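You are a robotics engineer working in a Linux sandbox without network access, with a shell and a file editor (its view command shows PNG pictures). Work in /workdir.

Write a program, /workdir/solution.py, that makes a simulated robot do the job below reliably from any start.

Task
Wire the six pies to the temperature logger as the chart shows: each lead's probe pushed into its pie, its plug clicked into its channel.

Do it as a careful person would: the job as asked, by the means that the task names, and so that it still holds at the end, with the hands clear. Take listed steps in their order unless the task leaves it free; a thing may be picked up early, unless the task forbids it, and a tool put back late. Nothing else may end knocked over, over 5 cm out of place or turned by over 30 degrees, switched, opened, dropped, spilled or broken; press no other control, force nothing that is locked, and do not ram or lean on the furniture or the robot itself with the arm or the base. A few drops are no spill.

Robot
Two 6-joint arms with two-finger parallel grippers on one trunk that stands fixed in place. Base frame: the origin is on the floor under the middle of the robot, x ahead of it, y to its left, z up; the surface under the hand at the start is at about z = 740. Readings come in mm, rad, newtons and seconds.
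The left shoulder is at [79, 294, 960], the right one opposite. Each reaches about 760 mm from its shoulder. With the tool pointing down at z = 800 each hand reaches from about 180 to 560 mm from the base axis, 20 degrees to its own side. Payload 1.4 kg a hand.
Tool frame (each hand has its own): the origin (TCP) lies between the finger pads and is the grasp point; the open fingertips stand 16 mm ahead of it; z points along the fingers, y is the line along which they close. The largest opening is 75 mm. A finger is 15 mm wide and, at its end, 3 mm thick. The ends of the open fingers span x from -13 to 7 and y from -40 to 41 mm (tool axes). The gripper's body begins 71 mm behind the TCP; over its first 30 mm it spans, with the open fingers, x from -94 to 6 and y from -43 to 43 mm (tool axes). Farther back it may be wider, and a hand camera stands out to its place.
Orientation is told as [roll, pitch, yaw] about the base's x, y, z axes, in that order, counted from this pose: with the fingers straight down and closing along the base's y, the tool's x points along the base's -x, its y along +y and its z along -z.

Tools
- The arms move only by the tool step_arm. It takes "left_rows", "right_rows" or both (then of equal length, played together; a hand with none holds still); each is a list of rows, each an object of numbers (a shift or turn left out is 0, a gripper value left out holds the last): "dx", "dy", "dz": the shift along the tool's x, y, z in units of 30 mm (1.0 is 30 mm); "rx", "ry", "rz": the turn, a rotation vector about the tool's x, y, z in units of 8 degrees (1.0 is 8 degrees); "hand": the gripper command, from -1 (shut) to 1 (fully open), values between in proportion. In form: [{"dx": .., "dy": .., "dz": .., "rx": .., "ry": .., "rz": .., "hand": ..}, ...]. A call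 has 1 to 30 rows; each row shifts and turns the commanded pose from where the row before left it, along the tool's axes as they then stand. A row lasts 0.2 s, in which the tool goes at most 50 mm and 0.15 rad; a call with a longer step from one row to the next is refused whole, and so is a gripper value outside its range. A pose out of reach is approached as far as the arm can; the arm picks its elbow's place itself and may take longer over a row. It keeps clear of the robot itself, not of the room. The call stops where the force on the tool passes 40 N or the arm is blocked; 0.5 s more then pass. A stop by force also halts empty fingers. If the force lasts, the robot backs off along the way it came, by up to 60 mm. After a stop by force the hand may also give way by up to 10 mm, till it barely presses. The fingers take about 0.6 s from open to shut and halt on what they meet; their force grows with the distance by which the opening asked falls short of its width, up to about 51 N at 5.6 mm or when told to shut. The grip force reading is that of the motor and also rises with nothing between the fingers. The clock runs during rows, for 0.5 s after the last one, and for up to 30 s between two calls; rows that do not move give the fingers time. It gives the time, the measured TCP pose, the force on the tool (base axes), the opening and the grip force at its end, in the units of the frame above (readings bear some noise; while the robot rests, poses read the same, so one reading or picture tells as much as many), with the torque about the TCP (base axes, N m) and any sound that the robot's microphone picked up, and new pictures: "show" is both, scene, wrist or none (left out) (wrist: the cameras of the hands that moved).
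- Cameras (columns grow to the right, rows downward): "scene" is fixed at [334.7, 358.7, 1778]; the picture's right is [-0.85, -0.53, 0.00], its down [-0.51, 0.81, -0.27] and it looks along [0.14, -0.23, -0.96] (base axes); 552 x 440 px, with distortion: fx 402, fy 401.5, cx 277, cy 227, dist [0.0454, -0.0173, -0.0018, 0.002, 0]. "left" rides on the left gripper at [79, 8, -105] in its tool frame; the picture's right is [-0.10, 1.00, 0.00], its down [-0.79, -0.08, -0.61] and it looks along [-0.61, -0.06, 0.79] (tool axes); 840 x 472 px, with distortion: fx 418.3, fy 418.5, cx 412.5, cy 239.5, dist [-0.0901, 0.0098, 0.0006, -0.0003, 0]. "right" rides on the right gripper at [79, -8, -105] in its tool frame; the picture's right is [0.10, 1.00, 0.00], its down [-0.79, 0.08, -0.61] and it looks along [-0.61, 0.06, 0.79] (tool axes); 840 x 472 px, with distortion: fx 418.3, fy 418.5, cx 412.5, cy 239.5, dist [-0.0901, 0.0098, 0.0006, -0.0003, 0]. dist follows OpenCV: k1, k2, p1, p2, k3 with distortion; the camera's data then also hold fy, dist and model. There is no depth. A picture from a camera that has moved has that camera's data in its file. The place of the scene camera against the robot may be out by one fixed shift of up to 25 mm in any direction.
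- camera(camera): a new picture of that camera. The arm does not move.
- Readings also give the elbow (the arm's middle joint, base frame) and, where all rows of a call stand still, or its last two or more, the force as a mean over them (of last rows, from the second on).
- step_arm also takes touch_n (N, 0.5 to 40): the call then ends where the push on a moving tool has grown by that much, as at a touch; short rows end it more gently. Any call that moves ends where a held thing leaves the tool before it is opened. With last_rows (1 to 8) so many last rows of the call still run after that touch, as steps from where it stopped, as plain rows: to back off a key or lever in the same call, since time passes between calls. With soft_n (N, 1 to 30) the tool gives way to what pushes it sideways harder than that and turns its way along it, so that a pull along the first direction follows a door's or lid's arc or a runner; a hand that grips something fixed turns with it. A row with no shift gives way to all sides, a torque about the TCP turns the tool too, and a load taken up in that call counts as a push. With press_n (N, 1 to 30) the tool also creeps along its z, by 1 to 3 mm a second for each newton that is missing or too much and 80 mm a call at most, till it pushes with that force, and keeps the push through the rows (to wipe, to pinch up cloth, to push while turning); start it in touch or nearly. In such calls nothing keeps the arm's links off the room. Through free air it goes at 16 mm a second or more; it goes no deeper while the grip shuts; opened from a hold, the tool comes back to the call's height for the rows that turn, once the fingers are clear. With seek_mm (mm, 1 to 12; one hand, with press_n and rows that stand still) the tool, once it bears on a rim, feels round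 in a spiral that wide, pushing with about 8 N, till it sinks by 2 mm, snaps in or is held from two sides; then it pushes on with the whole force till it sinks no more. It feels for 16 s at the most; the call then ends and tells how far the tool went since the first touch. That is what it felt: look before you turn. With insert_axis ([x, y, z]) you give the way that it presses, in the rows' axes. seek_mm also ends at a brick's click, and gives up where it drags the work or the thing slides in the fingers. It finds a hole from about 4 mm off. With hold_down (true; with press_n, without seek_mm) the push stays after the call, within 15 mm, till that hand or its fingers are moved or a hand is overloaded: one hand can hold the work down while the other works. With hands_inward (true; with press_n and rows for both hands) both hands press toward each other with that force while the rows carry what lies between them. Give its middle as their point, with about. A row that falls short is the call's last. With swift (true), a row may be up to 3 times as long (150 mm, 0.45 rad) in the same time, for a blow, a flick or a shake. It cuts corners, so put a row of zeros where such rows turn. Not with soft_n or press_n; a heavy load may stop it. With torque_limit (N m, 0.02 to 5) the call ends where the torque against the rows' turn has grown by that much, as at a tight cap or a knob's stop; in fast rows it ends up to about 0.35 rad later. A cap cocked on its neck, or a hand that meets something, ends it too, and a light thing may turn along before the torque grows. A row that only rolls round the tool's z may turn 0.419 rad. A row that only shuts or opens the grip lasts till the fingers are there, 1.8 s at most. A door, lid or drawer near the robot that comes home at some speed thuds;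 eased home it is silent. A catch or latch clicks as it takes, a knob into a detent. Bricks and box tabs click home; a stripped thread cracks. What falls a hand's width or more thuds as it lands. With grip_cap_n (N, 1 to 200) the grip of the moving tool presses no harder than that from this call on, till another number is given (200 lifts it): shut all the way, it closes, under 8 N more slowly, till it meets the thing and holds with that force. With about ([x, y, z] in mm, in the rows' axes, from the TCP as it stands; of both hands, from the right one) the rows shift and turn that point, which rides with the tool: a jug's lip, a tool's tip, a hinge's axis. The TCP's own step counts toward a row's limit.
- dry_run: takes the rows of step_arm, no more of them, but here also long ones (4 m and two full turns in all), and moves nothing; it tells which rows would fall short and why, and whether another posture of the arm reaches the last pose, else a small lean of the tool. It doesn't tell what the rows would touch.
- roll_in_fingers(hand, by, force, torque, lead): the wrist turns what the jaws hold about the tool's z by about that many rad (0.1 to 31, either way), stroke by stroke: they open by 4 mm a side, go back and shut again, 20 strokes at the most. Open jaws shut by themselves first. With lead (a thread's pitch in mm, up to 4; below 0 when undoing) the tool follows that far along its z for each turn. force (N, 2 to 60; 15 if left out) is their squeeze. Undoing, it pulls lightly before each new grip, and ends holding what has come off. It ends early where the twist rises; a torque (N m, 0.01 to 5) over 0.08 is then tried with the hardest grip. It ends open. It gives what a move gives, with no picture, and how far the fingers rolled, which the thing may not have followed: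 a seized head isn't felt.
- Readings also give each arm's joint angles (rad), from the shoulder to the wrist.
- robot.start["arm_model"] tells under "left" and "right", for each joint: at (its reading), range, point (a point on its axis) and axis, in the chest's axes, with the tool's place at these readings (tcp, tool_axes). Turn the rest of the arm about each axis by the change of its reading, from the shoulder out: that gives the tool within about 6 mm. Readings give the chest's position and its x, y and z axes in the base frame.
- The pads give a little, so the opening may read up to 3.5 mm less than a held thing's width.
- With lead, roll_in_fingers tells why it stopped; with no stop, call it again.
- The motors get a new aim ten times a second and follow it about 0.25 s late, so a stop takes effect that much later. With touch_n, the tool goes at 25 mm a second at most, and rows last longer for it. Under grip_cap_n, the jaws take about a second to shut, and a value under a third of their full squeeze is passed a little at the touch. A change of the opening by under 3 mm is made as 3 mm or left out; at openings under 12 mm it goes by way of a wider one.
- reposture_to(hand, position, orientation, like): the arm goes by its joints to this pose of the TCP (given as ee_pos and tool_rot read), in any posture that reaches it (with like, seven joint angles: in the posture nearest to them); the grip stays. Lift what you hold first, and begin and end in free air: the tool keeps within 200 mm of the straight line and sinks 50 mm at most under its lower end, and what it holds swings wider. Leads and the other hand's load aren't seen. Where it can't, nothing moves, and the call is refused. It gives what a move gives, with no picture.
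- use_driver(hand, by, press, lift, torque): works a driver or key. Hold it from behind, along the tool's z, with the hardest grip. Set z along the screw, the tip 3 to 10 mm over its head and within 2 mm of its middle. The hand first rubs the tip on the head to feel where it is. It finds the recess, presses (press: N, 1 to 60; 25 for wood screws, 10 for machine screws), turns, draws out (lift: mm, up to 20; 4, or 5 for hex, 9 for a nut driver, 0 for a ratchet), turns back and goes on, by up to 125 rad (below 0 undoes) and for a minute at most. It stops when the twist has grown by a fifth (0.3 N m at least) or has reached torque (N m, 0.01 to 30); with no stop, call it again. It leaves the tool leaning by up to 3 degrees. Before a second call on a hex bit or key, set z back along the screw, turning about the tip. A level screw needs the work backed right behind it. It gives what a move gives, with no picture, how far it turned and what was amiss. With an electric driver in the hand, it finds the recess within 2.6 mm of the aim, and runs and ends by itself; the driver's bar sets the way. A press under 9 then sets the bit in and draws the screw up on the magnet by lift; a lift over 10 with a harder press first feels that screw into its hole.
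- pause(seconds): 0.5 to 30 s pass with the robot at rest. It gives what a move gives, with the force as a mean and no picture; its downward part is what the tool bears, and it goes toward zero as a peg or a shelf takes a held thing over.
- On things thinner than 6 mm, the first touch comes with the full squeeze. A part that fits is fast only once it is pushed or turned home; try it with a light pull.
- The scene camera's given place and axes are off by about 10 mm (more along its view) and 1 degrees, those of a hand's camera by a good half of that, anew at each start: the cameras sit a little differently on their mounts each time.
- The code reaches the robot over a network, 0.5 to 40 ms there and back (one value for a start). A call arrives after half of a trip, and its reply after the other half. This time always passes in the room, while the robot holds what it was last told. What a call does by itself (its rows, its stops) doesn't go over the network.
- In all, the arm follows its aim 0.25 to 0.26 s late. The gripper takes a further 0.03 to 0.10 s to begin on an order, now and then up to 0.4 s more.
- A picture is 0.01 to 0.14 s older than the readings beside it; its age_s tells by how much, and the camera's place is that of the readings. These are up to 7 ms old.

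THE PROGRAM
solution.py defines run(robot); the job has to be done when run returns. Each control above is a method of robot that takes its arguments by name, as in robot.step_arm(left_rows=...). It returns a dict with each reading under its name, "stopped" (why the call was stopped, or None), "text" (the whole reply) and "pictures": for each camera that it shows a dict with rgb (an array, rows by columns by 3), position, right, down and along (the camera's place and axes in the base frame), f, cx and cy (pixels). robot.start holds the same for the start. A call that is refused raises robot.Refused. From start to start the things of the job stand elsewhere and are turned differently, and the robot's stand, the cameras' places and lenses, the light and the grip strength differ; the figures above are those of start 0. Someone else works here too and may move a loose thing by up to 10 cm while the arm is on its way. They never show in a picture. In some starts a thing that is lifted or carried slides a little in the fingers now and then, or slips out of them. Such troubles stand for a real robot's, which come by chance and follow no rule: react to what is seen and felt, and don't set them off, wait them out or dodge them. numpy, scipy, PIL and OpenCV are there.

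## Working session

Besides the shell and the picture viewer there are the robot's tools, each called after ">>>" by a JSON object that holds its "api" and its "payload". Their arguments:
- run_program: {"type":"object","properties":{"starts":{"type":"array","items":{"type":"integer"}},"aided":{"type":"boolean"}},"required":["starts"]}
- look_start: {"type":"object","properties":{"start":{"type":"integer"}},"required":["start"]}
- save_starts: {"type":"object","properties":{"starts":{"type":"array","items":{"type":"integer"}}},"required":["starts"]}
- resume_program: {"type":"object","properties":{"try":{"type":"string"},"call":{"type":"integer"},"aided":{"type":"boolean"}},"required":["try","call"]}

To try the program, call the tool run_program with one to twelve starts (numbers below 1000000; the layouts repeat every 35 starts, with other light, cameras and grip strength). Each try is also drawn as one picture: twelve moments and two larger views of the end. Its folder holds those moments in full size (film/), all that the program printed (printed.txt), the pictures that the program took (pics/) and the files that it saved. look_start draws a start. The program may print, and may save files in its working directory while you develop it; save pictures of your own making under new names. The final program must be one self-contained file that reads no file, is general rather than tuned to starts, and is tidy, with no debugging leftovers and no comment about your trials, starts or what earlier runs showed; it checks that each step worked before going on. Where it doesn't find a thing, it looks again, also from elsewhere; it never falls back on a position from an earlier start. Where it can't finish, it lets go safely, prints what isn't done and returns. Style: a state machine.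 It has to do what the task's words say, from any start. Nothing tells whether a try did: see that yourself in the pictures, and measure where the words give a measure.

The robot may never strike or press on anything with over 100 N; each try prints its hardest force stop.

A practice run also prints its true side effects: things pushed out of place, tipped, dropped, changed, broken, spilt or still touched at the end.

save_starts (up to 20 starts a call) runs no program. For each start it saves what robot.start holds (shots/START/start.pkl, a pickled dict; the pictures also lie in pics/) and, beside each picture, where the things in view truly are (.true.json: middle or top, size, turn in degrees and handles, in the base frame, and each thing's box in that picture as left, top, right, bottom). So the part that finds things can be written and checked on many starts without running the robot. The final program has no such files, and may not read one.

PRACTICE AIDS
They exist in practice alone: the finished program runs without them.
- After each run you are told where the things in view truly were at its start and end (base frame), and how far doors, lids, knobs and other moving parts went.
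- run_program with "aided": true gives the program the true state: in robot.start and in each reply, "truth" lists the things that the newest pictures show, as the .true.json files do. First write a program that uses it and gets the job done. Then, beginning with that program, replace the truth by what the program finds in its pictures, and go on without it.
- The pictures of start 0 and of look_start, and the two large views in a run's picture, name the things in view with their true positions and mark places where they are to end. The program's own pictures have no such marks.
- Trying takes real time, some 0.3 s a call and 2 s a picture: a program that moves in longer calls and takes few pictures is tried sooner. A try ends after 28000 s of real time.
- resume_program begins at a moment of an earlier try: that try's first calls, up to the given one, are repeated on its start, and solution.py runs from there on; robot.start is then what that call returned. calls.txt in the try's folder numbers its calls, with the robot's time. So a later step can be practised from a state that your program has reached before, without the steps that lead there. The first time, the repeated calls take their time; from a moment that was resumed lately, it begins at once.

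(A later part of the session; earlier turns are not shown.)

```bash
cd /workdir && cat dev/p1_geom.py dev/p2_arm.py
```

```text
import copy
import itertools

import cv2
import numpy as np
from scipy.optimize import least_squares
from scipy.spatial.transform import Rotation
import harness as H  # dev

# Lengths are in mm, in the base frame unless said otherwise.
TABLE_Z = 740.0
PIE_Z = 791.6                    # height of the pies' holes
SOCKET_Z = PIE_Z + 3.4           # height of the logger's top
PIE_PITCH, SOCKET_PITCH = 82.0, 36.0
PIE_GRID = PIE_PITCH * np.array([[x, y, 0] for x in (.5, -.5) for y in (1, 0, -1)])   # A..F
SOCKET_ROW = SOCKET_PITCH * np.array([[0, 2.5 - i, 0] for i in range(6)])             # 1..6
FINGERTIP = np.array([6.0, 1.5, 15.5])   # corner seen by the hand's camera, y beyond half the opening
FULL_OPENING = 75.0
UP = np.array([0.0, 0.0, 1.0])
FINGERS_DOWN = np.diag([-1.0, 1.0, -1.0])


# ---------------------------------------------------------------- geometry

def unit(v):
    v = np.asarray(v, float)
    return v / np.maximum(np.linalg.norm(v, axis=-1, keepdims=True), 1e-9)


def norm(v):
    return np.linalg.norm(v, axis=-1)


def rot(w):
    """Rotation matrices of rotation vectors."""
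    w = np.asarray(w, float)
    return Rotation.from_rotvec(w.reshape(-1, 3)).as_matrix().reshape(w.shape + (3,))


def rotvec(R):
    return Rotation.from_matrix(R.reshape(-1, 3, 3)).as_rotvec().reshape(R.shape[:-1])


def turn(R, v):
    return (R @ np.asarray(v, float)[..., None])[..., 0]


def inverse(R):
    return np.swapaxes(R, -1, -2)


def orthonormal(columns):
    u, _, v = np.linalg.svd(np.array(columns, float).T)
    return u @ v


def about_z(degrees):
    return rot(np.multiply.outer(np.radians(degrees), UP))


def about_y(degrees):
    return rot(np.multiply.outer(np.radians(degrees), [0, 1, 0]))


def leaning(yaw, tilt):
    """Tool axes with the fingers leaning from straight down toward the compass direction yaw."""
    return about_z(yaw) @ about_y(-np.asarray(tilt)) @ FINGERS_DOWN


def heading(v):
    return np.degrees(np.arctan2(v[..., 1], v[..., 0]))


def angle_between(a, b):
    return np.degrees(np.arccos(np.clip(np.sum(unit(a) * unit(b), -1), -1, 1)))


def placed(points, pose, z):
    """Points of a thing that stands at pose = (x, y, yaw) at height z."""
    return points @ about_z(pose[2]).T + [pose[0], pose[1], z]


def plane_grid(x0, x1, y0, y1, z, step):
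    x, y = np.meshgrid(np.arange(x0, x1, step), np.arange(y0, y1, step), indexing="ij")
    return np.stack([x, y, np.full(x.shape, float(z))], -1)


# ---------------------------------------------------------------- arm model

class Kinematics:
    """The nominal arm; every method works on stacks of postures."""

    def __init__(self, model, chest):
        self.used = [i for i, axis in enumerate(model["axis"]) if np.any(axis)]
        self.at = np.array(model["at"])[self.used]
        self.low, self.high = np.array(model["range"])[self.used].T
        self.points = np.array(model["point"])[self.used] + chest
        self.axes = unit(np.array(model["axis"])[self.used])
        self.tcp = np.array(model["tcp"]) + chest
        self.tool = orthonormal(model["tool_axes"])

    def forward(self, q):
        """TCP, tool axes, and a point on and the direction of each joint's axis."""
        q = np.asarray(q, float)
        turns = rot((q - self.at)[..., None] * self.axes)
        R = np.broadcast_to(np.eye(3), q.shape[:-1] + (3, 3))
        t = np.zeros(q.shape[:-1] + (3,))
        points, axes = [], []
        for k in range(6):
            points.append(R @ self.points[k] + t)
            axes.append(R @ self.axes[k])
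            R = R @ turns[..., k, :, :]
            t = points[-1] - R @ self.points[k]
        return R @ self.tcp + t, R @ self.tool, np.stack(points, -2), np.stack(axes, -2)

    def solve(self, p, R, start=None):
        """Joint angles for poses, and their distance (rad) from the limits: below 0 if out of reach."""
        shape = np.broadcast_shapes(np.shape(p)[:-1], np.shape(R)[:-2])
        q = np.broadcast_to(self.at if start is None else start, shape + (6,)).copy()
        weight = np.array([1, 1, 1, 200, 200, 200.0])
        for _ in range(30):
            now_p, now_R, points, axes = self.forward(q)
            error = np.concatenate([p - now_p, rotvec(R @ inverse(now_R))], -1) * weight
            if norm(error).max() < .03:
                break
            Jt = np.concatenate([np.cross(axes, now_p[..., None, :] - points), axes], -1) * weight
            step = np.linalg.solve(Jt @ inverse(Jt) + 30 * np.eye(6), Jt @ error[..., None])[..., 0]
            step /= np.maximum(1, np.abs(step).max(-1, keepdims=True) / .4)
            q = np.clip(q + step, self.low, self.high)
        room = np.minimum(q - self.low, self.high - q)
        room[..., 2] = np.minimum(room[..., 2], .5 * (q[..., 2] - .3))     # a stretched elbow is a limit too
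        return q, np.where(norm(error) < 1, room.min(-1), -.01 * norm(error))


class Posture:
    """What the error model needs to know of joint angles q, last moved in the given directions."""

    MIDDLE = np.array([.5, .5, 1.3, 1.1, 1.57, 0])

    def __init__(self, kin, q, direction):
        p, R, self.points, self.axes = kin.forward(q)
        P, A = self.points, self.axes
        masses = [(1.0, (P[..., 1, :] + P[..., 2, :]) / 2), (.9, (P[..., 2, :] + P[..., 3, :]) / 2),
                  (.4, P[..., 4, :]), (.4, P[..., 5, :]), (.7, p + R @ [-40, 0, -90])]
        torque = np.zeros(np.shape(q))
        for link, (mass, centre) in enumerate(masses):
            moment = np.cross(centre[..., None, :] - P, -9.81e-3 * mass * UP)
            torque += np.sum(moment * A, -1) * (np.arange(6) <= link + 1)
        d = q - self.MIDDLE
        self.terms = np.stack([np.ones_like(d), d, np.sin(2 * d), np.cos(2 * d), torque,
                               np.tanh(torque / .1), direction + 0 * d], -2)
        along = np.stack([np.broadcast_to([1.0, 0, 0], p.shape), A[..., 0, :], unit(P[..., 2, :] - P[..., 1, :]),
                          A[..., 4, :], A[..., 3, :], A[..., 4, :]], -2)
        self.across = np.stack([along, np.cross(A, along)], -3)


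class Errors:
    """How the true arm and its camera differ from their readings; a vector with a prior.

    It holds the camera's mount, a shift of the arm's base, each joint's angle error as a sum
    of the terms of Posture, and the skew of each joint's axis. Angles are in degrees."""

    MEAN = np.concatenate([np.zeros(9), np.zeros(24), [0, 0, .3, .3, 0, 0], [0, .05, 0, .1, .05, .05],
                           [-.11, -.04, 0, -.03, -.08, -.02], np.zeros(12)])
    SPREAD = np.concatenate([[7, 7, 9, .9, .9, .9, 1.5, 1.5, 1.5], [2] * 6, [.9] * 6, [.3] * 12,
                             [.01, .2, .3, .6, .5, .3], [.01, .1, .1, .2, .25, .4], [.04] * 6, [.4] * 12])

    def __init__(self, values):
        self.values = values

    @property
    def strain(self):
        """How unlikely such errors are: the sum of their squares, each in units of its spread."""
        return np.sum(((self.values - self.MEAN) / self.SPREAD) ** 2)

    def correct(self, posture, p, R):
        """True pose of something on the hand that is read at (p, R)."""
        x = self.values
        angle = np.sum(posture.terms * x[9:51].reshape(7, 6), -2)
        skew = np.sum(posture.across * x[51:].reshape(2, 6, 1), -3)
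        turns = rot(np.radians(posture.axes * angle[..., None] + skew))
        for k in range(5, -1, -1):
            pivot = posture.points[..., k, :]
            p, R = pivot + turn(turns[..., k, :, :], p - pivot), turns[..., k, :, :] @ R
        return p + x[6:9], R

    def mounted(self, p, R):
        """Pose of the camera that is said to be at (p, R), as it really sits on its mount."""
        return p + R @ self.values[:3], R @ rot(np.radians(self.values[3:6]))


# ---------------------------------------------------------------- pictures

class View:
    """A picture with its camera's lens and pose (pos, and R with the columns right, down, along)."""

    def __init__(self, picture):
        self.rgb = picture["rgb"]
        self.focal = np.array([picture["f"], picture.get("fy", picture["f"])])
        self.centre = np.array([picture["cx"], picture["cy"]])
        self.dist = np.array(picture.get("dist", np.zeros(5)), float)
        self.pos = np.array(picture["position"], float)
        self.R = orthonormal([picture["right"], picture["down"], picture["along"]])

    def pixels(self, local):
        z = np.maximum(local[..., 2], 1e-3)
        x, y = local[..., 0] / z, local[..., 1] / z
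        r2 = np.minimum(x * x + y * y, 2.5)
        k1, k2, p1, p2, k3 = self.dist
        gain = 1 + r2 * (k1 + r2 * (k2 + r2 * k3))
        return np.stack([x * gain + 2 * p1 * x * y + p2 * (r2 + 2 * x * x),
                         y * gain + p1 * (r2 + 2 * y * y) + 2 * p2 * x * y], -1) * self.focal + self.centre

    def project(self, points):
        return self.pixels((np.asarray(points, float) - self.pos) @ self.R)

    def inside(self, uv, border=1):
        size = np.array(self.rgb.shape[1::-1])
        return np.all((uv >= border) & (uv <= size - 1 - border), -1)

    def rays(self, uv):
        K = np.array([[self.focal[0], 0, self.centre[0]], [0, self.focal[1], self.centre[1]], [0, 0, 1]])
        xy = cv2.undistortPoints(np.array(uv, float).reshape(-1, 1, 2), K, self.dist).reshape(-1, 2)
        return unit(np.c_[xy, np.ones(len(xy))] @ self.R.T).reshape(np.shape(uv)[:-1] + (3,))

    def on_plane(self, uv, z):
        rays = self.rays(uv)
        return self.pos + rays * ((z - self.pos[2]) / rays[..., 2])[..., None]

    def sample(self, points, image=None):
        """The picture's values at a 2-D array of points, and which of them are in view."""
        uv = self.project(points).astype(np.float32)
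        image = self.rgb if image is None else image
        return cv2.remap(image, uv[..., 0], uv[..., 1], cv2.INTER_LINEAR), self.inside(uv)


def silhouette(view, parts):
    """Where a picture shows convex parts, given by their corners."""
    mask = np.zeros(view.rgb.shape[:2], np.uint8)
    for corners in parts:
        if np.min((corners - view.pos) @ view.R[:, 2]) > 5:
            cv2.fillConvexPoly(mask, cv2.convexHull(np.int32(np.round(view.project(corners)))), 1)
    return mask


def box_corners(low, high):
    return np.array(list(itertools.product(*zip(low, high))), float)


def box_distance(points, low, high):
    """Distance of points from a box; below 0 inside it."""
    outside = np.maximum(low - points, points - high)
    return norm(np.maximum(outside, 0)) + np.minimum(outside.max(-1), 0)


def ring_kernel(inner, outer):
    n = int(outer) + 1
    radius = np.hypot(*np.mgrid[-n:n + 1, -n:n + 1])
    return ((radius >= inner) & (radius <= outer)).astype(np.uint8)


def find_holes(view, kind, middle, half):
    """Pixels of the round holes of pies (grey on crust) or sockets (dark on white) in a patch."""
    step = .7
    z = PIE_Z if kind == "pie" else SOCKET_Z
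    grid = plane_grid(middle[0] - half[0], middle[0] + half[0], middle[1] - half[1], middle[1] + half[1], z, step)
    image, seen = view.sample(grid)
    red, green, blue = cv2.split(cv2.GaussianBlur(image.astype(np.float32) + 3, (0, 0), .6 / step))
    warmth = (red - blue) / (red + blue)
    if kind == "pie":
        level, fits, kernel = red - blue, seen & (warmth > .2), ring_kernel(4.8 / step, 8 / step)
    else:
        level, fits, kernel = green, seen & (warmth < .22) & (green > 45), ring_kernel(5.3 / step, 6.3 / step)
    around = cv2.erode(level * fits, kernel)
    score = (around - level) / np.maximum(cv2.dilate(level, kernel), 5) * (around > 8)
    n = int(4.5 / step)
    offsets = np.stack(np.mgrid[-n:n + 1, -n:n + 1], -1)
    holes = []
    for i, j in np.argwhere((score == cv2.dilate(score, np.ones((11, 11)))) & (score > .2)):
        if n <= i < score.shape[0] - n and n <= j < score.shape[1] - n:
            depth = (around[i, j] - level[i - n:i + n + 1, j - n:j + n + 1]) / (around[i, j] - level[i, j])
            weight = np.clip(depth - .25, 0, .5) * (norm(offsets) <= n)
            if 2 * step * np.sqrt(np.sum(weight > .25) / np.pi) > 2.9:
                holes.append(grid[i, j] + np.r_[step * np.tensordot(weight, offsets) / weight.sum(), 0])
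    return view.project(np.reshape(holes, (-1, 3)))


def match_pattern(model, found, reach, warp, tolerance):
    """Pairs {model index: found index} under the best shift (up to reach) and turn or scale (up to warp)."""
    model, found = model[:, 0] + 1j * model[:, 1], found[:, 0] + 1j * found[:, 1]
    best, pairs = 0, {}
    for i, j in itertools.combinations(range(len(model)), 2):
        factor = (found[:, None] - found[None]) / (model[i] - model[j])
        for a, b in np.argwhere(np.abs(factor - 1) < warp):
            moved = (model - model[i]) * factor[a, b] + found[a]
            shift = abs(moved.mean() - model.mean())
            gaps = np.abs(moved[:, None] - found[None])
            near = gaps.min(1) < tolerance
            score = near.sum() - gaps.min(1)[near].sum() / tolerance / 3 - .4 * shift / reach
            if shift < reach and score > best:
                best, pairs = score, {k: gaps[k].argmin() for k in np.flatnonzero(near)}
    return pairs


def find_fingertip(rgb, guess):
    """Pixel of the tip of a dark finger that points up the picture near guess, or None."""
    x0, y0 = int(guess[0]) - 50, int(guess[1]) - 55
    patch = cv2.GaussianBlur(rgb[y0:y0 + 135, x0:x0 + 100].astype(np.float32), (0, 0), .7).max(-1)
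    patch = cv2.resize(patch, None, fx=4, fy=4, interpolation=cv2.INTER_CUBIC)
    dark, light = np.percentile(patch[-120:], 12), np.median(patch[:240])
    mask = cv2.morphologyEx((patch < .55 * dark + .45 * light).astype(np.uint8), cv2.MORPH_OPEN, np.ones((7, 7)))
    count, labels, stats, _ = cv2.connectedComponentsWithStats(mask)
    rooted = [i for i in range(1, count) if stats[i, 1] + stats[i, 3] == mask.shape[0]]
    if not rooted or light < 1.8 * dark:
        return None
    mask = labels == max(rooted, key=lambda i: stats[i, 4])
    top = np.argmax(mask.sum(1) >= 12)
    if not 8 <= top < len(mask) - 140:
        return None
    labels = cv2.connectedComponents(np.uint8(mask[top:top + 141]))[1]
    wedge = labels == labels[0].max()
    widths = wedge[::20].sum(1) / 4          # they grow steadily on a finger, but not on a lead or its end
    if not (8 < widths[2] < 21 and 14 < widths[5] < 40 and np.diff(widths).min() > .4):
        return None
    column = np.nonzero(wedge[8:20])[1].mean()
    return np.array([x0, y0]) + (np.array([column, top]) + .5) / 4 - .5


# ---------------------------------------------------------------- the arms

STIFFNESS = np.array([80.0, 80, 80, 12, 10, 10])                 # of the joints, N m/rad
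STICKING = np.radians([.22, .33, .18, .25, .2, .25])              # how far each joint trails its aim
# The controller keeps these spheres round the left hand (centre in its tool frame, radius) out of these boxes.
HAND_SPHERES = np.array([[76, 14, -132, 46], [-30, 20, -65, 75], [-30, -20, -65, 75], [-12, 49, -187, 28],
< truncated lines 335-421 >
... or by the joints where they must."""
        poses, (p0, R0), q0 = [], self.commanded, self.q
        for p, R in waypoints:
            p1, R1, q1, room = self.reading_for(p, R)
            if room < 0:
                raise Trouble("a pose is out of the %s arm's reach" % self.name)
            swing = rotvec(R0.T @ R1)
            n = max(1, int(np.ceil(max(norm(p1 - p0) / step, norm(swing) / min(.13, step / 150)))))
            share = np.arange(1, n + 1)[:, None] / n
            ps, Rs = p0 + share * (p1 - p0), R0 @ rot(share * swing)
            if n > 2 and self.kin.solve(ps, Rs, q0 + share * (q1 - q0))[1].min() < .005:
                share = np.arange(1, 2 * n + 1)[:, None] / (2 * n)
                ps, Rs = self.kin.forward(q0 + share * (q1 - q0))[:2]
                ps[-1], Rs[-1] = p1, R1
            poses += zip(ps, Rs)
            p0, R0, q0 = p1, R1, q1
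        return poses

    def in_short_steps(self, poses):
        """The poses to command, with more between them where a row would be too long."""
        steps = []
        for (p0, R0), (p1, R1) in zip([self.commanded] + poses, poses):
            swing = rotvec(R0.T @ R1)
            n = int(max(norm(p1 - p0) / 46, norm(swing) / .14)) + 1
            steps += [(p0 + k / n * (p1 - p0), R0 @ rot(k / n * swing)) for k in range(1, n + 1)]
        return steps

    def rows(self, poses, opening=None):
        """Rows of step_arm that lead through poses to command."""
        rows = []
        for p, R in poses:
            p0, R0 = self.commanded
            values = np.r_[(p - p0) @ R0 / 30, np.degrees(rotvec(R0.T @ R)) / 8]
            rows.append(dict(zip(("dx", "dy", "dz", "rx", "ry", "rz"), map(float, values))))
            if opening is not None:
                rows[-1]["hand"] = 2 * opening / FULL_OPENING - 1
            self.commanded = p, R
        return rows

    def move(self, *waypoints, step=44.0, opening=None, **options):
        return self.rig.drive({self: self.path(waypoints, step)}, opening, **options)

    def get_in_step(self):
        """Command the present aim outright, so that the rows start from a known one again."""
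        p, R = self.commanded
        angles = Rotation.from_matrix(R @ FINGERS_DOWN).as_euler("xyz")
        like = np.insert(self.q, 2, 0)
        self.read(self.rig.robot.reposture_to(hand=self.name, position=p.tolist(), orientation=angles.tolist(), like=like.tolist()))
        self.in_step = True
        H.log("in step", self.name, self.read_pose[0] - p)  # dev

    def joints_for(self, pose):
        return self.kin.solve(*pose, self.q)[0]

    def learn_sag(self, way, trust):
        """Note how far the joints hang from their aims, having last moved the given way (-1 to 1)."""
        trailing = self.joints_for(self.commanded) - self.joints_for(self.read_pose)
        self.sag = self.sag + trust * (trailing - STICKING * way - self.sag)

    def reading_near(self, p, R):
        """The pose that will be read at a true pose nearby."""
        now_p, now_R = self.pose
        return self.read_pose[0] + p - now_p, R @ now_R.T @ self.read_pose[1]

    def nudge(self, p, R, free=True, step=10.0):
        """A short move to a true pose that allows for the joints' sag and friction."""
        q, goal = self.joints_for(self.read_pose), self.joints_for(self.reading_near(p, R))
        way = np.sign(goal - q) * (np.abs(goal - q) > .0005)
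        distance = norm(p - self.pose[0])
        if distance > 60:
            raise Trouble("the %s arm has not followed its commands" % self.name)
        shares = np.r_[np.linspace(0, 1, 2 + int(distance / step))[1:], 1]
        aims = q + shares[:, None] * (goal - q) + self.sag + STICKING * way
        reply = self.rig.drive({self: list(zip(*self.kin.forward(aims)[:2]))}, contact=True)
        if free and not reply["stopped"]:
            self.learn_sag(way, .5 * np.abs(way))
        H.log("nudge", self.name, f"asked {distance:.1f} left", p - self.pose[0], "F", self.force)  # dev
        return reply

    def settle(self, p, R, tolerance=.6, rounds=3):
        """Bring the tool close to a true pose nearby."""
        for _ in range(rounds):
            if norm(self.pose[0] - p) > tolerance:
                self.nudge(p, R)

    def pushing(self, q, force, point, wrist=1.0):
        """The pose to command for a push at a point of the tool, at joint angles q; the wrist does this share of its part."""
        p, R, points, axes = self.kin.forward(q)
        torques = turn(np.cross(axes, ((p + turn(R, point))[..., None, :] - points) / 1000), force)
        return self.kin.forward(q + self.sag + torques / STIFFNESS * np.repeat([1, wrist], 3))[:2]

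    def press(self, read_pose, forces, point=np.zeros(3)):
        """Command the tool to stay at a read pose, or pass through several, and push with one force after the other.

        Such a command lies far beyond the tool, and must not be one that the controller would cut short."""
        q = self.joints_for(read_pose)
        if q.ndim > 1:
            q = q + STICKING * np.tanh(np.diff(q, axis=0, prepend=[self.joints_for(self.read_pose)]) / .0005)
        for wrist, share in ((1, 1), (.85, 1), (.7, 1), (.5, 1), (.25, 1), (.5, .8), (.5, .6), (.5, .4)):
            poses = list(zip(*self.pushing(q, share * np.asarray(forces), point, wrist)))
            if not np.any(forces) or self.accepts(poses):
                if wrist < 1: H.log("wrist", wrist, share)  # dev
                return self.rig.drive({self: poses}, contact=True)
        raise Trouble("the %s arm has no room to push" % self.name)

    def relax(self):
        """Stop pushing on whatever the tool touches."""
        self.press(self.read_pose, np.zeros((2, 3)))
        if norm(self.force) > 10:
            self.get_in_step()

    def stay(self, rows=1, opening=None, **options):
        return self.rig.drive({self: [self.commanded] * rows}, opening, contact=True, **options)

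    def view(self, picture):
        view = View(picture)
        view.arm, view.q, view.direction = self, self.q, self.direction
        view.width, view.read_pose = self.width, (view.pos, view.R)
        view.wood, view.mount = self.wood, self.camera_mount
        self.locate(view)
        return view

    def locate(self, view):
        posture = Posture(self.kin, view.q, view.direction)
        view.pos, view.R = self.errors.correct(posture, *self.errors.mounted(*view.read_pose))

    def look(self):
        reply = self.rig.robot.camera(camera=self.name)
        view = self.view(reply["pictures"][self.name])
        H.seen(view)  # dev
        return view

    def measure_fingertips(self, view):
        p, R = self.camera_mount
        for sign in (-1, 1):
            point = (FINGERTIP + [0, view.width / 2, 0]) * [1, sign, 1]
            pixel = find_fingertip(view.rgb, view.pixels((point - p) @ R))
            if pixel is not None:
                self.fingertips.append((point, pixel))


class Rig:
    """Both arms, and the tin and the logger by which they are calibrated."""

    def __init__(self, robot):
        self.robot = robot
        self.arms = self.left, self.right = Arm(self, "left"), Arm(self, "right")
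        self.lens = View(robot.start["pictures"]["left"])
        self.tin = self.logger = None        # x, y, yaw
        self.tops = None
        self.standing = set()                # the holes in which ends stand
        self.snapped = False                 # whether a snap has been heard since this was cleared

    def other(self, arm):
        return self.right if arm is self.left else self.left

    def drive(self, paths, opening=None, contact=False, resume=True, **options):
        """Play paths of one or both arms; the last call's reply.

        Unless contact is meant, a stop is Trouble, and a call that ends early for another reason is resumed once."""
        before = {arm: arm.commanded for arm in paths}
        paths = {arm: arm.in_short_steps(path) for arm, path in paths.items()}
        count = min(max(map(len, paths.values())), 30)
        rows = {arm.name + "_rows": arm.rows((path + path[-1:] * count)[:count], opening) for arm, path in paths.items()}
        reply = self.robot.step_arm(**rows, **options)
        for arm in self.arms:
            arm.read(reply)
        self.snapped |= "snap" in reply["text"]
        rest, fell_short = {}, False
        for arm, path in paths.items():
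            (p, R), played = arm.read_pose, [before[arm]] + path[:count]
            gaps = [max(norm(p - aim_p), 220 * norm(rotvec(R.T @ aim_R))) for aim_p, aim_R in played]
            rest[arm] = path[count:]
            if reply["stopped"] or not contact and gaps[-1] > 20:
                H.log("RESYNC", arm.name, reply["stopped"], p - played[-1][0], [l for l in reply["text"].split("\n") if "[" not in l and "width" not in l and "force:" not in l])  # dev
                arm.commanded, arm.in_step, arm.sag = arm.read_pose, False, arm.sag * bool(reply["stopped"])
                rest[arm], fell_short = path[np.argmin(gaps):] * resume, True
            elif not contact:
                way = np.tanh((arm.joints_for(played[-1]) - arm.joints_for(played[-2])) / STICKING)
                arm.learn_sag(way, float(np.abs(way).max() > .5))
        if reply["stopped"] and not contact:
            raise Trouble(reply["stopped"])
        rest = {arm: path for arm, path in rest.items() if path and not reply["stopped"]}
        return self.drive(rest, opening, contact, resume and not fell_short, **options) if rest else reply

    @property
    def holes(self):
        """Pies A to F, then sockets 1 to 6."""
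        return self.holes_at(self.tin, self.logger)

    @staticmethod
    def holes_at(tin, logger):
        return np.vstack([placed(PIE_GRID, tin, PIE_Z), placed(SOCKET_ROW, logger, SOCKET_Z)])

    def boxes(self):
        """Pose, lowest and highest corner of the tin, its pies, the logger and the chart behind it."""
        return [(self.tin, [-96, -128, TABLE_Z], [81, 128, 777]), (self.tin, [-74, -115, 777], [74, 115, 795]),
                (self.logger, [-30, -123, TABLE_Z], [60, 123, SOCKET_Z]), (self.logger, [85, -165, TABLE_Z], [150, 165, 950])]

    def clearance(self, points):
        """Distance of points from the boxes and the standing ends; below 0 inside them."""
        distances = []
        for hole in self.holes[list(self.standing)]:
            offset = points - hole
            offset[..., 2] = np.maximum(offset[..., 2] - 42, 0)
            distances.append(norm(offset) - BODY_RADIUS)
        for pose, low, high in self.boxes():
            distances.append(box_distance((points - [pose[0], pose[1], 0]) @ about_z(pose[2]), low, high))
        return np.min(distances, 0)

    def calibrate(self):
        """Fit both arms' errors and the places of tin and logger to everything that was measured."""
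        size = len(Errors.MEAN)
        data = []
        for arm in self.arms:
            views = arm.sightings
            seen = [(i, k, uv) for i, view in enumerate(views) for k, uv in view.holes.items()]
            stack = lambda get: np.array([get(view) for view in views])
            posture = Posture(arm.kin, stack(lambda v: v.q), stack(lambda v: v.direction)) if views else None
            data.append((posture, stack(lambda v: v.read_pose[0]), stack(lambda v: v.read_pose[1]),
                         [np.array(c) for c in zip(*seen)], [np.array(c) for c in zip(*arm.fingertips)]))
        places = np.r_[self.tin, self.logger]

        def misfit(x, which):
            posture, p, R, seen, tips = data[which]
            scaled = x[6 + which * size:][:size]
            errors, parts = Errors(Errors.MEAN + scaled * Errors.SPREAD), [np.zeros((0, 2))]
            if seen:
                p, R = errors.correct(posture, *errors.mounted(p, R))
                index, hole, uv = seen
                points = self.holes_at(x[:3], x[3:6])[hole]
                parts.append((self.lens.pixels(turn(inverse(R[index]), points - p[index])) - uv) / .7)
            if tips:
                p, R = errors.mounted(*self.arms[which].mount)
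                parts.append((self.lens.pixels((tips[0] - p) @ R) - tips[1]) / .5)
            return np.r_[np.vstack(parts).ravel(), scaled]

        x = np.concatenate([places] + [(arm.errors.values - Errors.MEAN) / Errors.SPREAD for arm in self.arms])
        for _ in range(8):
            normal, gradient = np.diag(np.r_[np.full(6, 1e-3), np.zeros(2 * size)]), np.zeros(len(x))
            for which in (0, 1):
                free = np.r_[:6, 6 + which * size:6 + (which + 1) * size]
                r = misfit(x, which)
                J = np.array([misfit(x + 1e-3 * (np.arange(len(x)) == k), which) - r for k in free]) / 1e-3
                trust = np.r_[1 / (1 + r[:-size] ** 2 / 16), np.ones(size)]
                normal[np.ix_(free, free)] += J * trust @ J.T
                gradient[free] += J * trust @ r
            step = np.linalg.solve(normal, gradient)
            x = x - step
            if np.abs(step).max() < .05:
                break
        self.tin, self.logger = x[:3], x[3:6]
        for which, arm in enumerate(self.arms):
            arm.errors = Errors(Errors.MEAN + x[6 + which * size:][:size] * Errors.SPREAD)
            for view in arm.sightings:
                arm.locate(view)

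    def fit_view(self, view, points, pixels, spread=(30, 6)):
        """Correct a view's pose by known points; the largest misfit in pixels."""
        p, R = view.pos, view.R

        def misfit(x):
            view.pos, view.R = p + x[:3], rot(np.radians(x[3:])) @ R
            return np.r_[(view.project(points) - pixels).ravel() / .3, x / np.repeat(spread, 3)]

        misfit(least_squares(misfit, np.zeros(6)).x)
        return norm(view.project(points) - pixels).max()

    def row_is_known(self):
        return any(max(view.holes) > 5 for arm in self.arms for view in arm.sightings)

    def identify_holes(self, view, reach, warp):
        """Set view.holes = {index in self.holes: pixel} for the holes that the view shows.

        A part of the row of sockets counts only where it cannot be mistaken for another part."""
        holes, view.holes = self.holes, {}
        for first, kind, half in ((0, "pie", (85, 115)), (6, "socket", (45, 110))):
            pattern, pairs = holes[first:first + 6], {}
            pixels = find_holes(view, kind, pattern.mean(0), np.add(half, max(reach, 25)))
            if len(pixels) >= 3:
                pairs = match_pattern(pattern, view.on_plane(pixels, pattern[0, 2]), reach, warp, 3 + 30 * warp)
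            if len(pairs) >= (3 if kind == "pie" or reach < SOCKET_PITCH / 2 else 6):
                view.holes.update({first + k: pixels[j] for k, j in pairs.items()})
                self.fit_view(view, holes[list(view.holes)], np.array(list(view.holes.values())))
                reach = 14
            reach = reach if self.row_is_known() else 60
        return view.holes
```

```bash
cd /workdir && sed -n 1,100p dev/p2_arm.py
```

```text
# ---------------------------------------------------------------- the arms

STIFFNESS = np.array([80.0, 80, 80, 12, 10, 10])                 # of the joints, N m/rad
STICKING = np.radians([.22, .33, .18, .25, .2, .25])              # how far each joint trails its aim
# The controller keeps these spheres round the left hand (centre in its tool frame, radius) out of these boxes.
HAND_SPHERES = np.array([[76, 14, -132, 46], [-30, 20, -65, 75], [-30, -20, -65, 75], [-12, 49, -187, 28],
                         [-12, -49, -187, 28], [4, 38, -4, 34], [4, -38, -4, 34]], float)
FRAME_BOXES = np.array([[[-500, -420, 0], [142, 420, 845]], [[-500, 266, 0], [89, 334, 983]]], float)


class Trouble(Exception):
    """A step did not work."""


def room_from_frame(p, R, side):
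    """How far a hand stays from the robot's own frame, with 200 mm counted like a radian of a joint's room."""
    mirror = [1, side, 1]
    centres = (p[..., None, :] + (HAND_SPHERES[:, :3] * mirror) @ inverse(R)) * mirror
    gaps = np.minimum(*(box_distance(centres, *box) for box in FRAME_BOXES)) - HAND_SPHERES[:, 3]
    return (gaps.min(-1) - 4) / 200


class Arm:
    """One arm. Poses (p, R) are true ones; read and commanded poses are in the motors' terms."""

    def __init__(self, rig, name):
        start = rig.robot.start
        self.rig, self.name = rig, name
        self.side = 1 if name == "left" else -1
        self.kin = Kinematics(start["arm_model"][name], np.array(start["chest position"]))
        self.base = self.kin.points[0]
        self.errors = Errors(Errors.MEAN.copy())
        self.direction = np.zeros(6)
        self.turning_point = None
        self.sag = np.zeros(6)
        self.read(start)
        self.commanded, self.in_step = self.read_pose, True     # in_step: whether the commanded pose is known exactly
        camera = View(start["pictures"][name])
        p, R = self.read_pose
        self.mount = (camera.pos - p) @ R, R.T @ camera.R
        self.wood = wood_colour(camera.rgb)
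        self.fingertips = []          # (point in the tool frame, pixel)
        self.sightings = []           # views in which holes were measured

    def read(self, reply):
        name = self.name
        self.q = np.array(reply[name + "_joint angles"])[self.kin.used]
        R = Rotation.from_euler("xyz", reply[name + "_tool_rot"]).as_matrix() @ FINGERS_DOWN
        self.read_pose = np.array(reply[name + "_ee_pos"], float), R
        self.force = np.array(reply[name + "_force"], float)
        self.torque = np.array(reply[name + "_ft_torque"], float)
        self.width, self.squeeze = reply[name + "_width"], reply[name + "_gripper_force"]
        if self.turning_point is None:
            self.turning_point = self.q
        travel = self.q - self.turning_point
        self.direction = np.clip(self.direction + np.where(np.abs(travel) > .004, travel / .006, 0), -1, 1)
        self.turning_point = np.where(np.abs(travel) > .004, self.q, self.turning_point)

    @property
    def pose(self):
        return self.errors.correct(Posture(self.kin, self.q, self.direction), *self.read_pose)

    @property
    def camera_mount(self):
        """The camera's true place and axes in the tool frame."""
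        return self.errors.mounted(*self.mount)

    def reading_for(self, p, R):
        """Pose to command, joint angles and room to the limits for true poses."""
        aim_p, aim_R, q = np.asarray(p, float), R, self.q
        for _ in range(3):
            q, _ = self.kin.solve(aim_p, aim_R, q)
            direction = np.clip(self.direction + (q - self.q) / .006, -1, 1)
            true_p, true_R = self.errors.correct(Posture(self.kin, q, direction), aim_p, aim_R)
            aim_p, aim_R = aim_p + p - true_p, R @ inverse(true_R) @ aim_R
        q, room = self.kin.solve(aim_p, aim_R, q)
        return aim_p, aim_R, q, np.minimum(room, room_from_frame(aim_p, aim_R, self.side))

    def room(self, p, R):
        return self.reading_for(p, R)[3]

    def accepts(self, poses):
        """Whether the controller would take the tool through some poses to command."""
        commanded = self.commanded
        rows = self.rows(poses)
        self.commanded = commanded
        return "fall short" not in self.rig.robot.dry_run(**{self.name + "_rows": rows})["text"]

    def reaches(self, *poses):
        return self.accepts([self.reading_for(*pose)[:2] for pose in poses])

    def path(self, waypoints, step=44.0):
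        """Poses to command, a row apart, through true waypoints: straight, or by the joints where they must."""
        poses, (p0, R0), q0 = [], self.commanded, self.q
        for p, R in waypoints:
            p1, R1, q1, room = self.reading_for(p, R)
            if room < 0:
                raise Trouble("a pose is out of the %s arm's reach" % self.name)
```

```bash
cd /workdir && cat dev/p5_pick.py
```

```text
# ---------------------------------------------------------------- finding and picking up an end

GRIP = np.array([0, 0, 16 - BODY_RADIUS])        # where the axis of a held end passes between the pads
LIGHT_GRIP, FULL_GRIP = 3, 200
RELEASE_OPENING = 22
SEEMS_FARTHER = 2.0                              # by how much blur makes a held end look too far from the camera


def holding(arm):
    return 8.5 < arm.width < 13.5


def hand_points(width):
    """Points all over a gripper and its camera, in the tool frame."""
    parts = hand_parts(width) + [box_corners((58, -25, -130), (100, 25, -90))]
    share = np.linspace(0, .5, 4)[:, None, None, None]
    points = np.vstack([(share * part[:, None] + (1 - share) * part[None]).reshape(-1, 3) for part in parts])
    return points[np.unique(np.round(points / 4), axis=0, return_index=True)[1]]


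def hand_clearance(rig, p, R, opening):
    return rig.clearance(p[..., None, :] + hand_points(opening) @ inverse(R)).min(-1)


def runs_underneath(rig, sight, end):
    """Whether the lead is seen to run straight from this end to the logger, on a course that goes well under it."""
    pose, low, high = rig.boxes()[2]
    back = BODY_LENGTH[end.kind] + np.arange(0, 190, 10)
    strand = (end.along(-back) - np.r_[pose[:2], 0]) @ about_z(pose[2])
    distance = box_distance(strand[:, :2], low[:2], high[:2])
    edge = back[np.argmax(distance < 12)]
    lead = sight.band(end, sight.own, -edge, 30 - edge, np.arange(-5, 6))
    H.log("underneath", round(-distance.min()), len(lead) and lead.max(1).mean())  # dev
    return end.sure and distance.min() < -8 and len(lead) > 0 and lead.max(1).mean() > .7


def ends_in_view(rig, arm, colour, kinds, middle, half, thorough):
    """The ends in a patch; if thorough, also those that hang in a lead or lie hard by the tin or the logger."""
    furniture = [placed(box_corners(low, high), pose, 0) for pose, low, high in rig.boxes()]
    if thorough:
        tops = [corners[1::2] for corners in furniture[:3]]
        furniture[:3] = [.85 * top + .15 * top.mean(0) for top in tops]
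    standing = [box_corners(hole - 12, hole + [12, 12, 55]) for hole in rig.holes[list(rig.standing)]]
    view = arm.look()
    sight = Sight(view, colour, furniture + standing + own_hand(view))
    ends = lying_ends(sight, kinds, middle, half, thorough)
    pinned = len(ends) > 1 and any(runs_underneath(rig, sight, end) for end in ends[:2])
    for end in ends:
        end.pinned = pinned
    H.log("ends", colour, *[f"| {e.kind} {e.middle} {heading(-e.axis):.0f} q{e.quality:.2f} s{e.score:.2f} l{e.lead:.2f} f{e.filled:.2f} {e.sure}" for e in ends])  # dev
    H.draw(view, ends, "ends", sc=1)  # dev
    return ends


def seek(rig, arm, colour, kinds, hint):
    """Look the table over, beginning at hint, for an end of the first of the kinds that still lie on it."""
    places = [np.array([x, rig.tin[1] + arm.side * y, AXIS_Z]) for x, y in
              ((370, 220), (380, 340), (490, 270), (270, 280), (470, 420), (300, 420), (250, 180), (540, 180))]
    places.sort(key=lambda place: norm(place - hint) + 1e3 * (norm(place - hint) < 60))
    doubtful = []
    for count, place in enumerate([hint] + places[:2] + [hint] + places):
        arm.move(viewpoint(arm, place, 330, 0, 0, ahead=3), opening=FULL_OPENING)
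        ends = ends_in_view(rig, arm, colour, kinds, place, (200, 250), count > 2)
        for end in sorted(ends, key=lambda end: end.kind != kinds[0])[:2]:
            if end.kind == kinds[0] or not end.sure:
                ahead = np.interp(end.middle[0], (250, 300), (18, 9))     # so that the robot's frame hides no pin
                arm.move(viewpoint(arm, end.middle, 280, np.clip(heading(-end.axis), -60, 60), 0, ahead))
                for close in ends_in_view(rig, arm, colour, kinds, end.middle, (75, 75), count > 2):
                    if close.kind == kinds[0] and close.score > .7:
                        alike = [other for other in doubtful if norm(other.tip - close.tip) < 12]
                        if close.sure or len(alike) > 1:
                            return close
                        doubtful.append(close)
    if not doubtful:
        raise Trouble("the %s %s is not found" % (colour, kinds[0]))
    return max(doubtful, key=lambda end: end.score + end.lead)


def grasp_pose(end, tilt, roll, height=0.0, aside=0.0):
    R = rot(np.multiply.outer(np.radians(roll), end.axis)) @ leaning(heading(-end.axis), tilt)
    return end.grip + R @ ([0, aside, -height] - GRIP), R


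def plan_grasp(rig, arm, end):
    """Tilt and roll with which the hand reaches a lying end clear of tin and logger; None if there are none."""
    leans = np.array(list(itertools.product((0, 8, 16, 24, -10), range(-28, 29, 7))), float)
    tilt, roll = leans.T
    room = np.minimum(*(arm.room(*grasp_pose(end, tilt, roll, height)) for height in (-8, 50)))
    gap = hand_clearance(rig, *grasp_pose(end, tilt, roll), 22)
    cost = np.abs(roll) + .4 * np.abs(tilt) + 5 * np.maximum(0, 5 - gap) + 200 * np.maximum(0, .1 - room) + 1e3 * (room < .01)
    for k in np.argsort(cost)[:12]:
        H.log("grasp plan", leans[k], f"gap {gap[k]:.0f} room {room[k]:.2f} cost {cost[k]:.0f}")  # dev
        if cost[k] < 115 and arm.reaches(*(grasp_pose(end, *leans[k], height) for height in (50, -12))):
            return leans[k]
    return None


def refit(view, colour, end, spans, table=None):
    """A lying end as a new picture shows it, and that picture's Sight; table is its height, once it has been felt."""
    sight = Sight(view, colour, own_hand(view))
    lying = end.kind, view.on_plane(view.project(end.middle), (table or TABLE_Z) + BODY_RADIUS), heading(end.axis)
    place = level_end(*lying)
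    found = sight.refine(place, sight.search(place, spans)[0], np.full(3, 9.0))
    was_pitched = end.axis[2] < 0
    if found.quality < .82 and (was_pitched or table is None):
        place = pitched_end(*lying, view.pos, max(18, angle_between(end.axis, UP) - 90))
        pitched = sight.refine(place, sight.search(place, spans + (2,))[0], np.full(4, 9.0))
        H.log(f"level q{found.quality:.2f} pitched {-pitched.axis[2] * 57:.0f} q{pitched.quality:.2f}")  # dev
        if pitched.axis[2] < -.12 and pitched.quality > found.quality + (.03 if was_pitched else .08):
            found = pitched
    H.log("refit", found.middle - end.middle, f"{heading(-found.axis):.1f} q{found.quality:.2f} seen{found.seen:.2f}")  # dev
    H.draw(view, [found], "refit", 100)  # dev
    if found.quality < .25:
        raise Trouble("the %s %s has moved" % (colour, end.kind))
    return found, sight


def bare_beside(sight, end):
    """How far the table is bare on either side of the place where a lying end is gripped."""
    across, reaches = np.arange(7.5, 19), []
    for sign in (-1, 1):
        points = end.grip + np.arange(-5, 8)[:, None, None] * end.axis + sign * across[:, None] * np.cross(end.axis, UP)
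        points[..., 2] = TABLE_Z + 3
        clutter = sight.view.sample(points, (1 - sight.bare) * sight.shown)[0].mean(0)
        reaches.append(across[np.argmax(np.r_[clutter[:-1] > .3, True])])
    return np.array(reaches)


def in_hand(view, colour, held, spans, spread, trust=0.0, known=None, least=.2):
    """The held end, in the tool frame, as its hand's camera shows it with at least some quality.

    Its size tells its distance only roughly, so that gets the given trust. For the rest the end
    keeps its expected distance or, if a known direction is given, its expected place along that."""
    view = in_tool_frame(view)
    sight, place = Sight(view, colour, own_hand(view)), near_held(held)
    found = sight.refine(place, sight.search(place, spans)[0], np.array(spread))
    H.draw(view, [found], "hand", 100)  # dev
    if not holding(view) or found.quality < least:
        raise Trouble("the %s %s is not in the fingers" % (colour, held.kind))
    found.gain = found.quality - sight.quality(place(np.zeros((1, 5))))[0][0]
    ray = unit(found.tip - view.pos)
    known = ray if known is None else known
    farther = (found.grip - held.grip) @ known / (ray @ known)
    found.front = found.front - ray * ((1 - trust) * farther + trust * SEEMS_FARTHER)
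    H.log("in hand", found.grip, f"swing {swing_of(found):.1f} skew {found.axis[1] * 57:.1f} farther {farther:.1f} q{found.quality:.2f} gain{found.gain:.2f} seen{found.seen:.2f} w{view.width} needle {sight.needle(found, 17, 30):.2f}")  # dev
    return found


def in_hand_again(view, colour, held):
    """The held end as it was known, unless a new picture shows clearly that it has slipped."""
    found = in_hand(view, colour, held, (4, 2, 1, 0, 1), (4, 2.5, 2, .7, 2), least=-1)
    H.log("slipped" if found.gain > .08 + max(held.quality - found.quality, 0) else "as before", found.tip - held.tip)  # dev
    return found if found.gain > .08 + max(held.quality - found.quality, 0) else held


def lower_to_table(arm, p, R, depths):
    """Go down along the fingers past a pose until they bear on the table; its height by the arm's reckoning."""
    for depth in depths:
        arm.nudge(p + depth * R[:, 2], R, free=depth < 0)
        if depth > 0 and arm.pose[0][2] - p[2] + depth > 2 and arm.force[2] > 1.5:
            break
    p, R = arm.pose
    return p[2] + np.min(np.vstack(hand_parts(arm.width)[:2]) @ R[2])


def approach(rig, arm, colour, end):
    """Bring the hand over a lying end; the end, the hand's lean, and how far the table is bare beside it."""
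    lean = plan_grasp(rig, arm, end)
    if lean is None:
        raise Trouble("the %s %s lies where the hand cannot take it" % (colour, end.kind))
    p, R = grasp_pose(end, *lean, 50)
    above = np.r_[p[:2], max(p[2], arm.pose[0][2] - 25)]
    arm.move(*(nearest_in_reach(arm, point, R, (p, R)) for point in (above, p + 14 * end.axis)), opening=34)
    end, sight = refit(arm.look(), colour, end, (8, 8, 2))
    return end, lean, bare_beside(sight, end)


def hold_logger(rig, arm):
    """Press shut fingers on the logger's top, near the end on this arm's side."""
    spot = placed(np.array([18, 92 * arm.side, 0]), rig.logger, SOCKET_Z)
    R = leaning(heading(spot - arm.base), np.array([35, 45, 25, 55]))
    tip = FINGERTIP * [1, 0, 1]
    R = R[np.argmax(arm.room(spot - turn(R, tip), R) > .08)]
    p = spot - R @ tip
    arm.move(nearest_in_reach(arm, p + 70 * UP, R, home_pose(arm)), (p + 16 * UP, R), step=25, opening=0)
    arm.nudge(p - 4 * UP, R, free=False)
    for force in (6, 12, 18):
        arm.press(arm.read_pose, [-force * UP] * 2, tip)


def tow_clear(rig, arm):
    """Peel the lead of the held end out from under the logger, which the other hand holds down."""
    helper, R = rig.other(arm), leaning(-45 * arm.side, 20)
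    try:
        hold_logger(rig, helper)
        for out in range(270, 500, 25):
            p = placed(np.array([min(out - 330, 0), out * arm.side, 0]), rig.logger, TABLE_Z + 42)
            arm.move(nearest_in_reach(arm, p, R, (p - [150, 0, 0], R)), step=12, contact=True)
            H.log("tow", out, arm.pose[0] - p, arm.force, helper.force, helper.pose[0])  # dev
            if norm(arm.force) > 25 or not holding(arm):
                raise Trouble("the lead does not come out from under the logger")
            if norm(arm.pose[0][:2] - rig.logger[:2]) > 380:
                break
    finally:
        H.draw(helper.look(), [], "tow", sc=1)  # dev
        arm.relax()
        helper.relax()
        rise(helper, OVER_ENDS)
        go_home(rig, helper)


def pick(arm, colour, end, lean, bare):
    """Take a lying end by the rear of its body, just off the table; the end in the tool frame."""
    gaps = np.clip(bare - 5, 4.5, 11)
    gaps = np.maximum(gaps, np.minimum(bare - 5, 20 - gaps[::-1]))
    aside, slack = (gaps[1] - gaps[0]) / 2, np.clip(gaps.min() - 7, 1.5, 3)
    over = lambda height: grasp_pose(end, *lean, height, aside)
    lifted = lambda: end.grip[2] - end.middle[2] + end.raised
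    H.log("landing", bare, gaps)  # dev
    arm.move(over(14), step=15, opening=max(gaps.sum(), 14))
    end = refit(arm.look(), colour, end, (3, 3, 1))[0]
    arm.nudge(*over(9))
    depths = (-3, 3, 7, 11)
    for again in (True, True, False):
        table = lower_to_table(arm, *over(-lifted()), depths)
        end = refit(arm.look(), colour, end, (4, 4, 1), table)[0]
        p, R = arm.pose
        miss = (end.grip - p) @ R - GRIP + [0, aside, 0]
        H.log("at table", miss, f"table {table:.1f} lifted {lifted():.1f}")  # dev
        if not again or lifted() > 3 or abs(miss[0]) < 1.5 and abs(miss[1]) < slack + 1:
            break
        arm.nudge(*over(2 + max(miss[2], 0)), free=False)
        depths = (3, 7)
    if lifted() > 3:
        arm.settle(*over(0), tolerance=1.2, rounds=2)
    p, R = arm.pose
    arm.stay(opening=0, grip_cap_n=FULL_GRIP)
    H.log("gripped", arm.width)  # dev
    if not holding(arm):
        raise Trouble("the fingers did not close on the %s %s alone" % (colour, end.kind))
    axis = unit(end.axis @ R * [1, 0, 1])
    if arm.move(over(20), step=20, contact=True)["stopped"]:
        arm.move(over(20), step=20)
    return End(end.kind, (end.grip - p) @ R * [1, 0, 1] + GRIP_TO_FRONT[end.kind] * axis, axis)


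def lift(arm, colour, held):
    """Raise the held end; the end in the tool frame, as the hand's camera then shows it."""
    p, R = arm.pose
    arm.move(nearest_in_reach(arm, np.r_[p[:2], TABLE_Z + 106], R, home_pose(arm)), step=20)
    return in_hand(arm.look(), colour, held, (6, 0, 1, 0, 1), (9, 2, 2, .5, 2), known=unit(np.cross(held.axis, [0, 1, 0])))


def set_down(rig, arm, held, near):
    """Lay the held end on open table near a place, letting it swing level about its tip in a light grip."""
    spots = near * [1, 1, 0] + np.array([[x, arm.side * y, TABLE_Z] for x in range(-60, 121, 30) for y in range(-60, 121, 30)])
    cost = norm(spots - near) + 4 * np.maximum(75 - rig.clearance(spots), 0) + 4 * np.maximum(rig.tin[0] - 30 - spots[:, 0], 0)
    spot = spots[cost.argmin()]
    tilts = np.clip(swing_of(held) - 90, -15, 0) + np.arange(0, 41, 10)
    Rs = leaning(heading(spot - arm.base) / 2, tilts)
    k = np.argmax(np.minimum(arm.room(spot + 90 * UP, Rs), arm.room(spot, Rs)) > .04)
    R, level = Rs[k], swung(held, 90 + tilts[k])
    tip = spot + R @ (level.tip - level.grip)
    p = tip - R @ held.tip
    above = nearest_in_reach(arm, np.r_[p[:2], 900], R, home_pose(arm))
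    arm.move(above, (np.r_[p[:2], max(p[2], TABLE_Z + 16) + 20], R))
    arm.stay(opening=0, grip_cap_n=LIGHT_GRIP)
    for share in np.linspace(0, 1, 6):
        end = swung(held, swing_of(held) + share * (swing_of(level) - swing_of(held)))
        p = tip - R @ end.tip
        arm.nudge(np.r_[p[:2], max(p[2], TABLE_Z + 16)], R, free=False)
        if arm.force[2] > 9:
            break
    arm.relax()
    arm.stay(2, opening=RELEASE_OPENING)
    arm.move((arm.pose[0] + 30 * UP, R), above, step=25)
```

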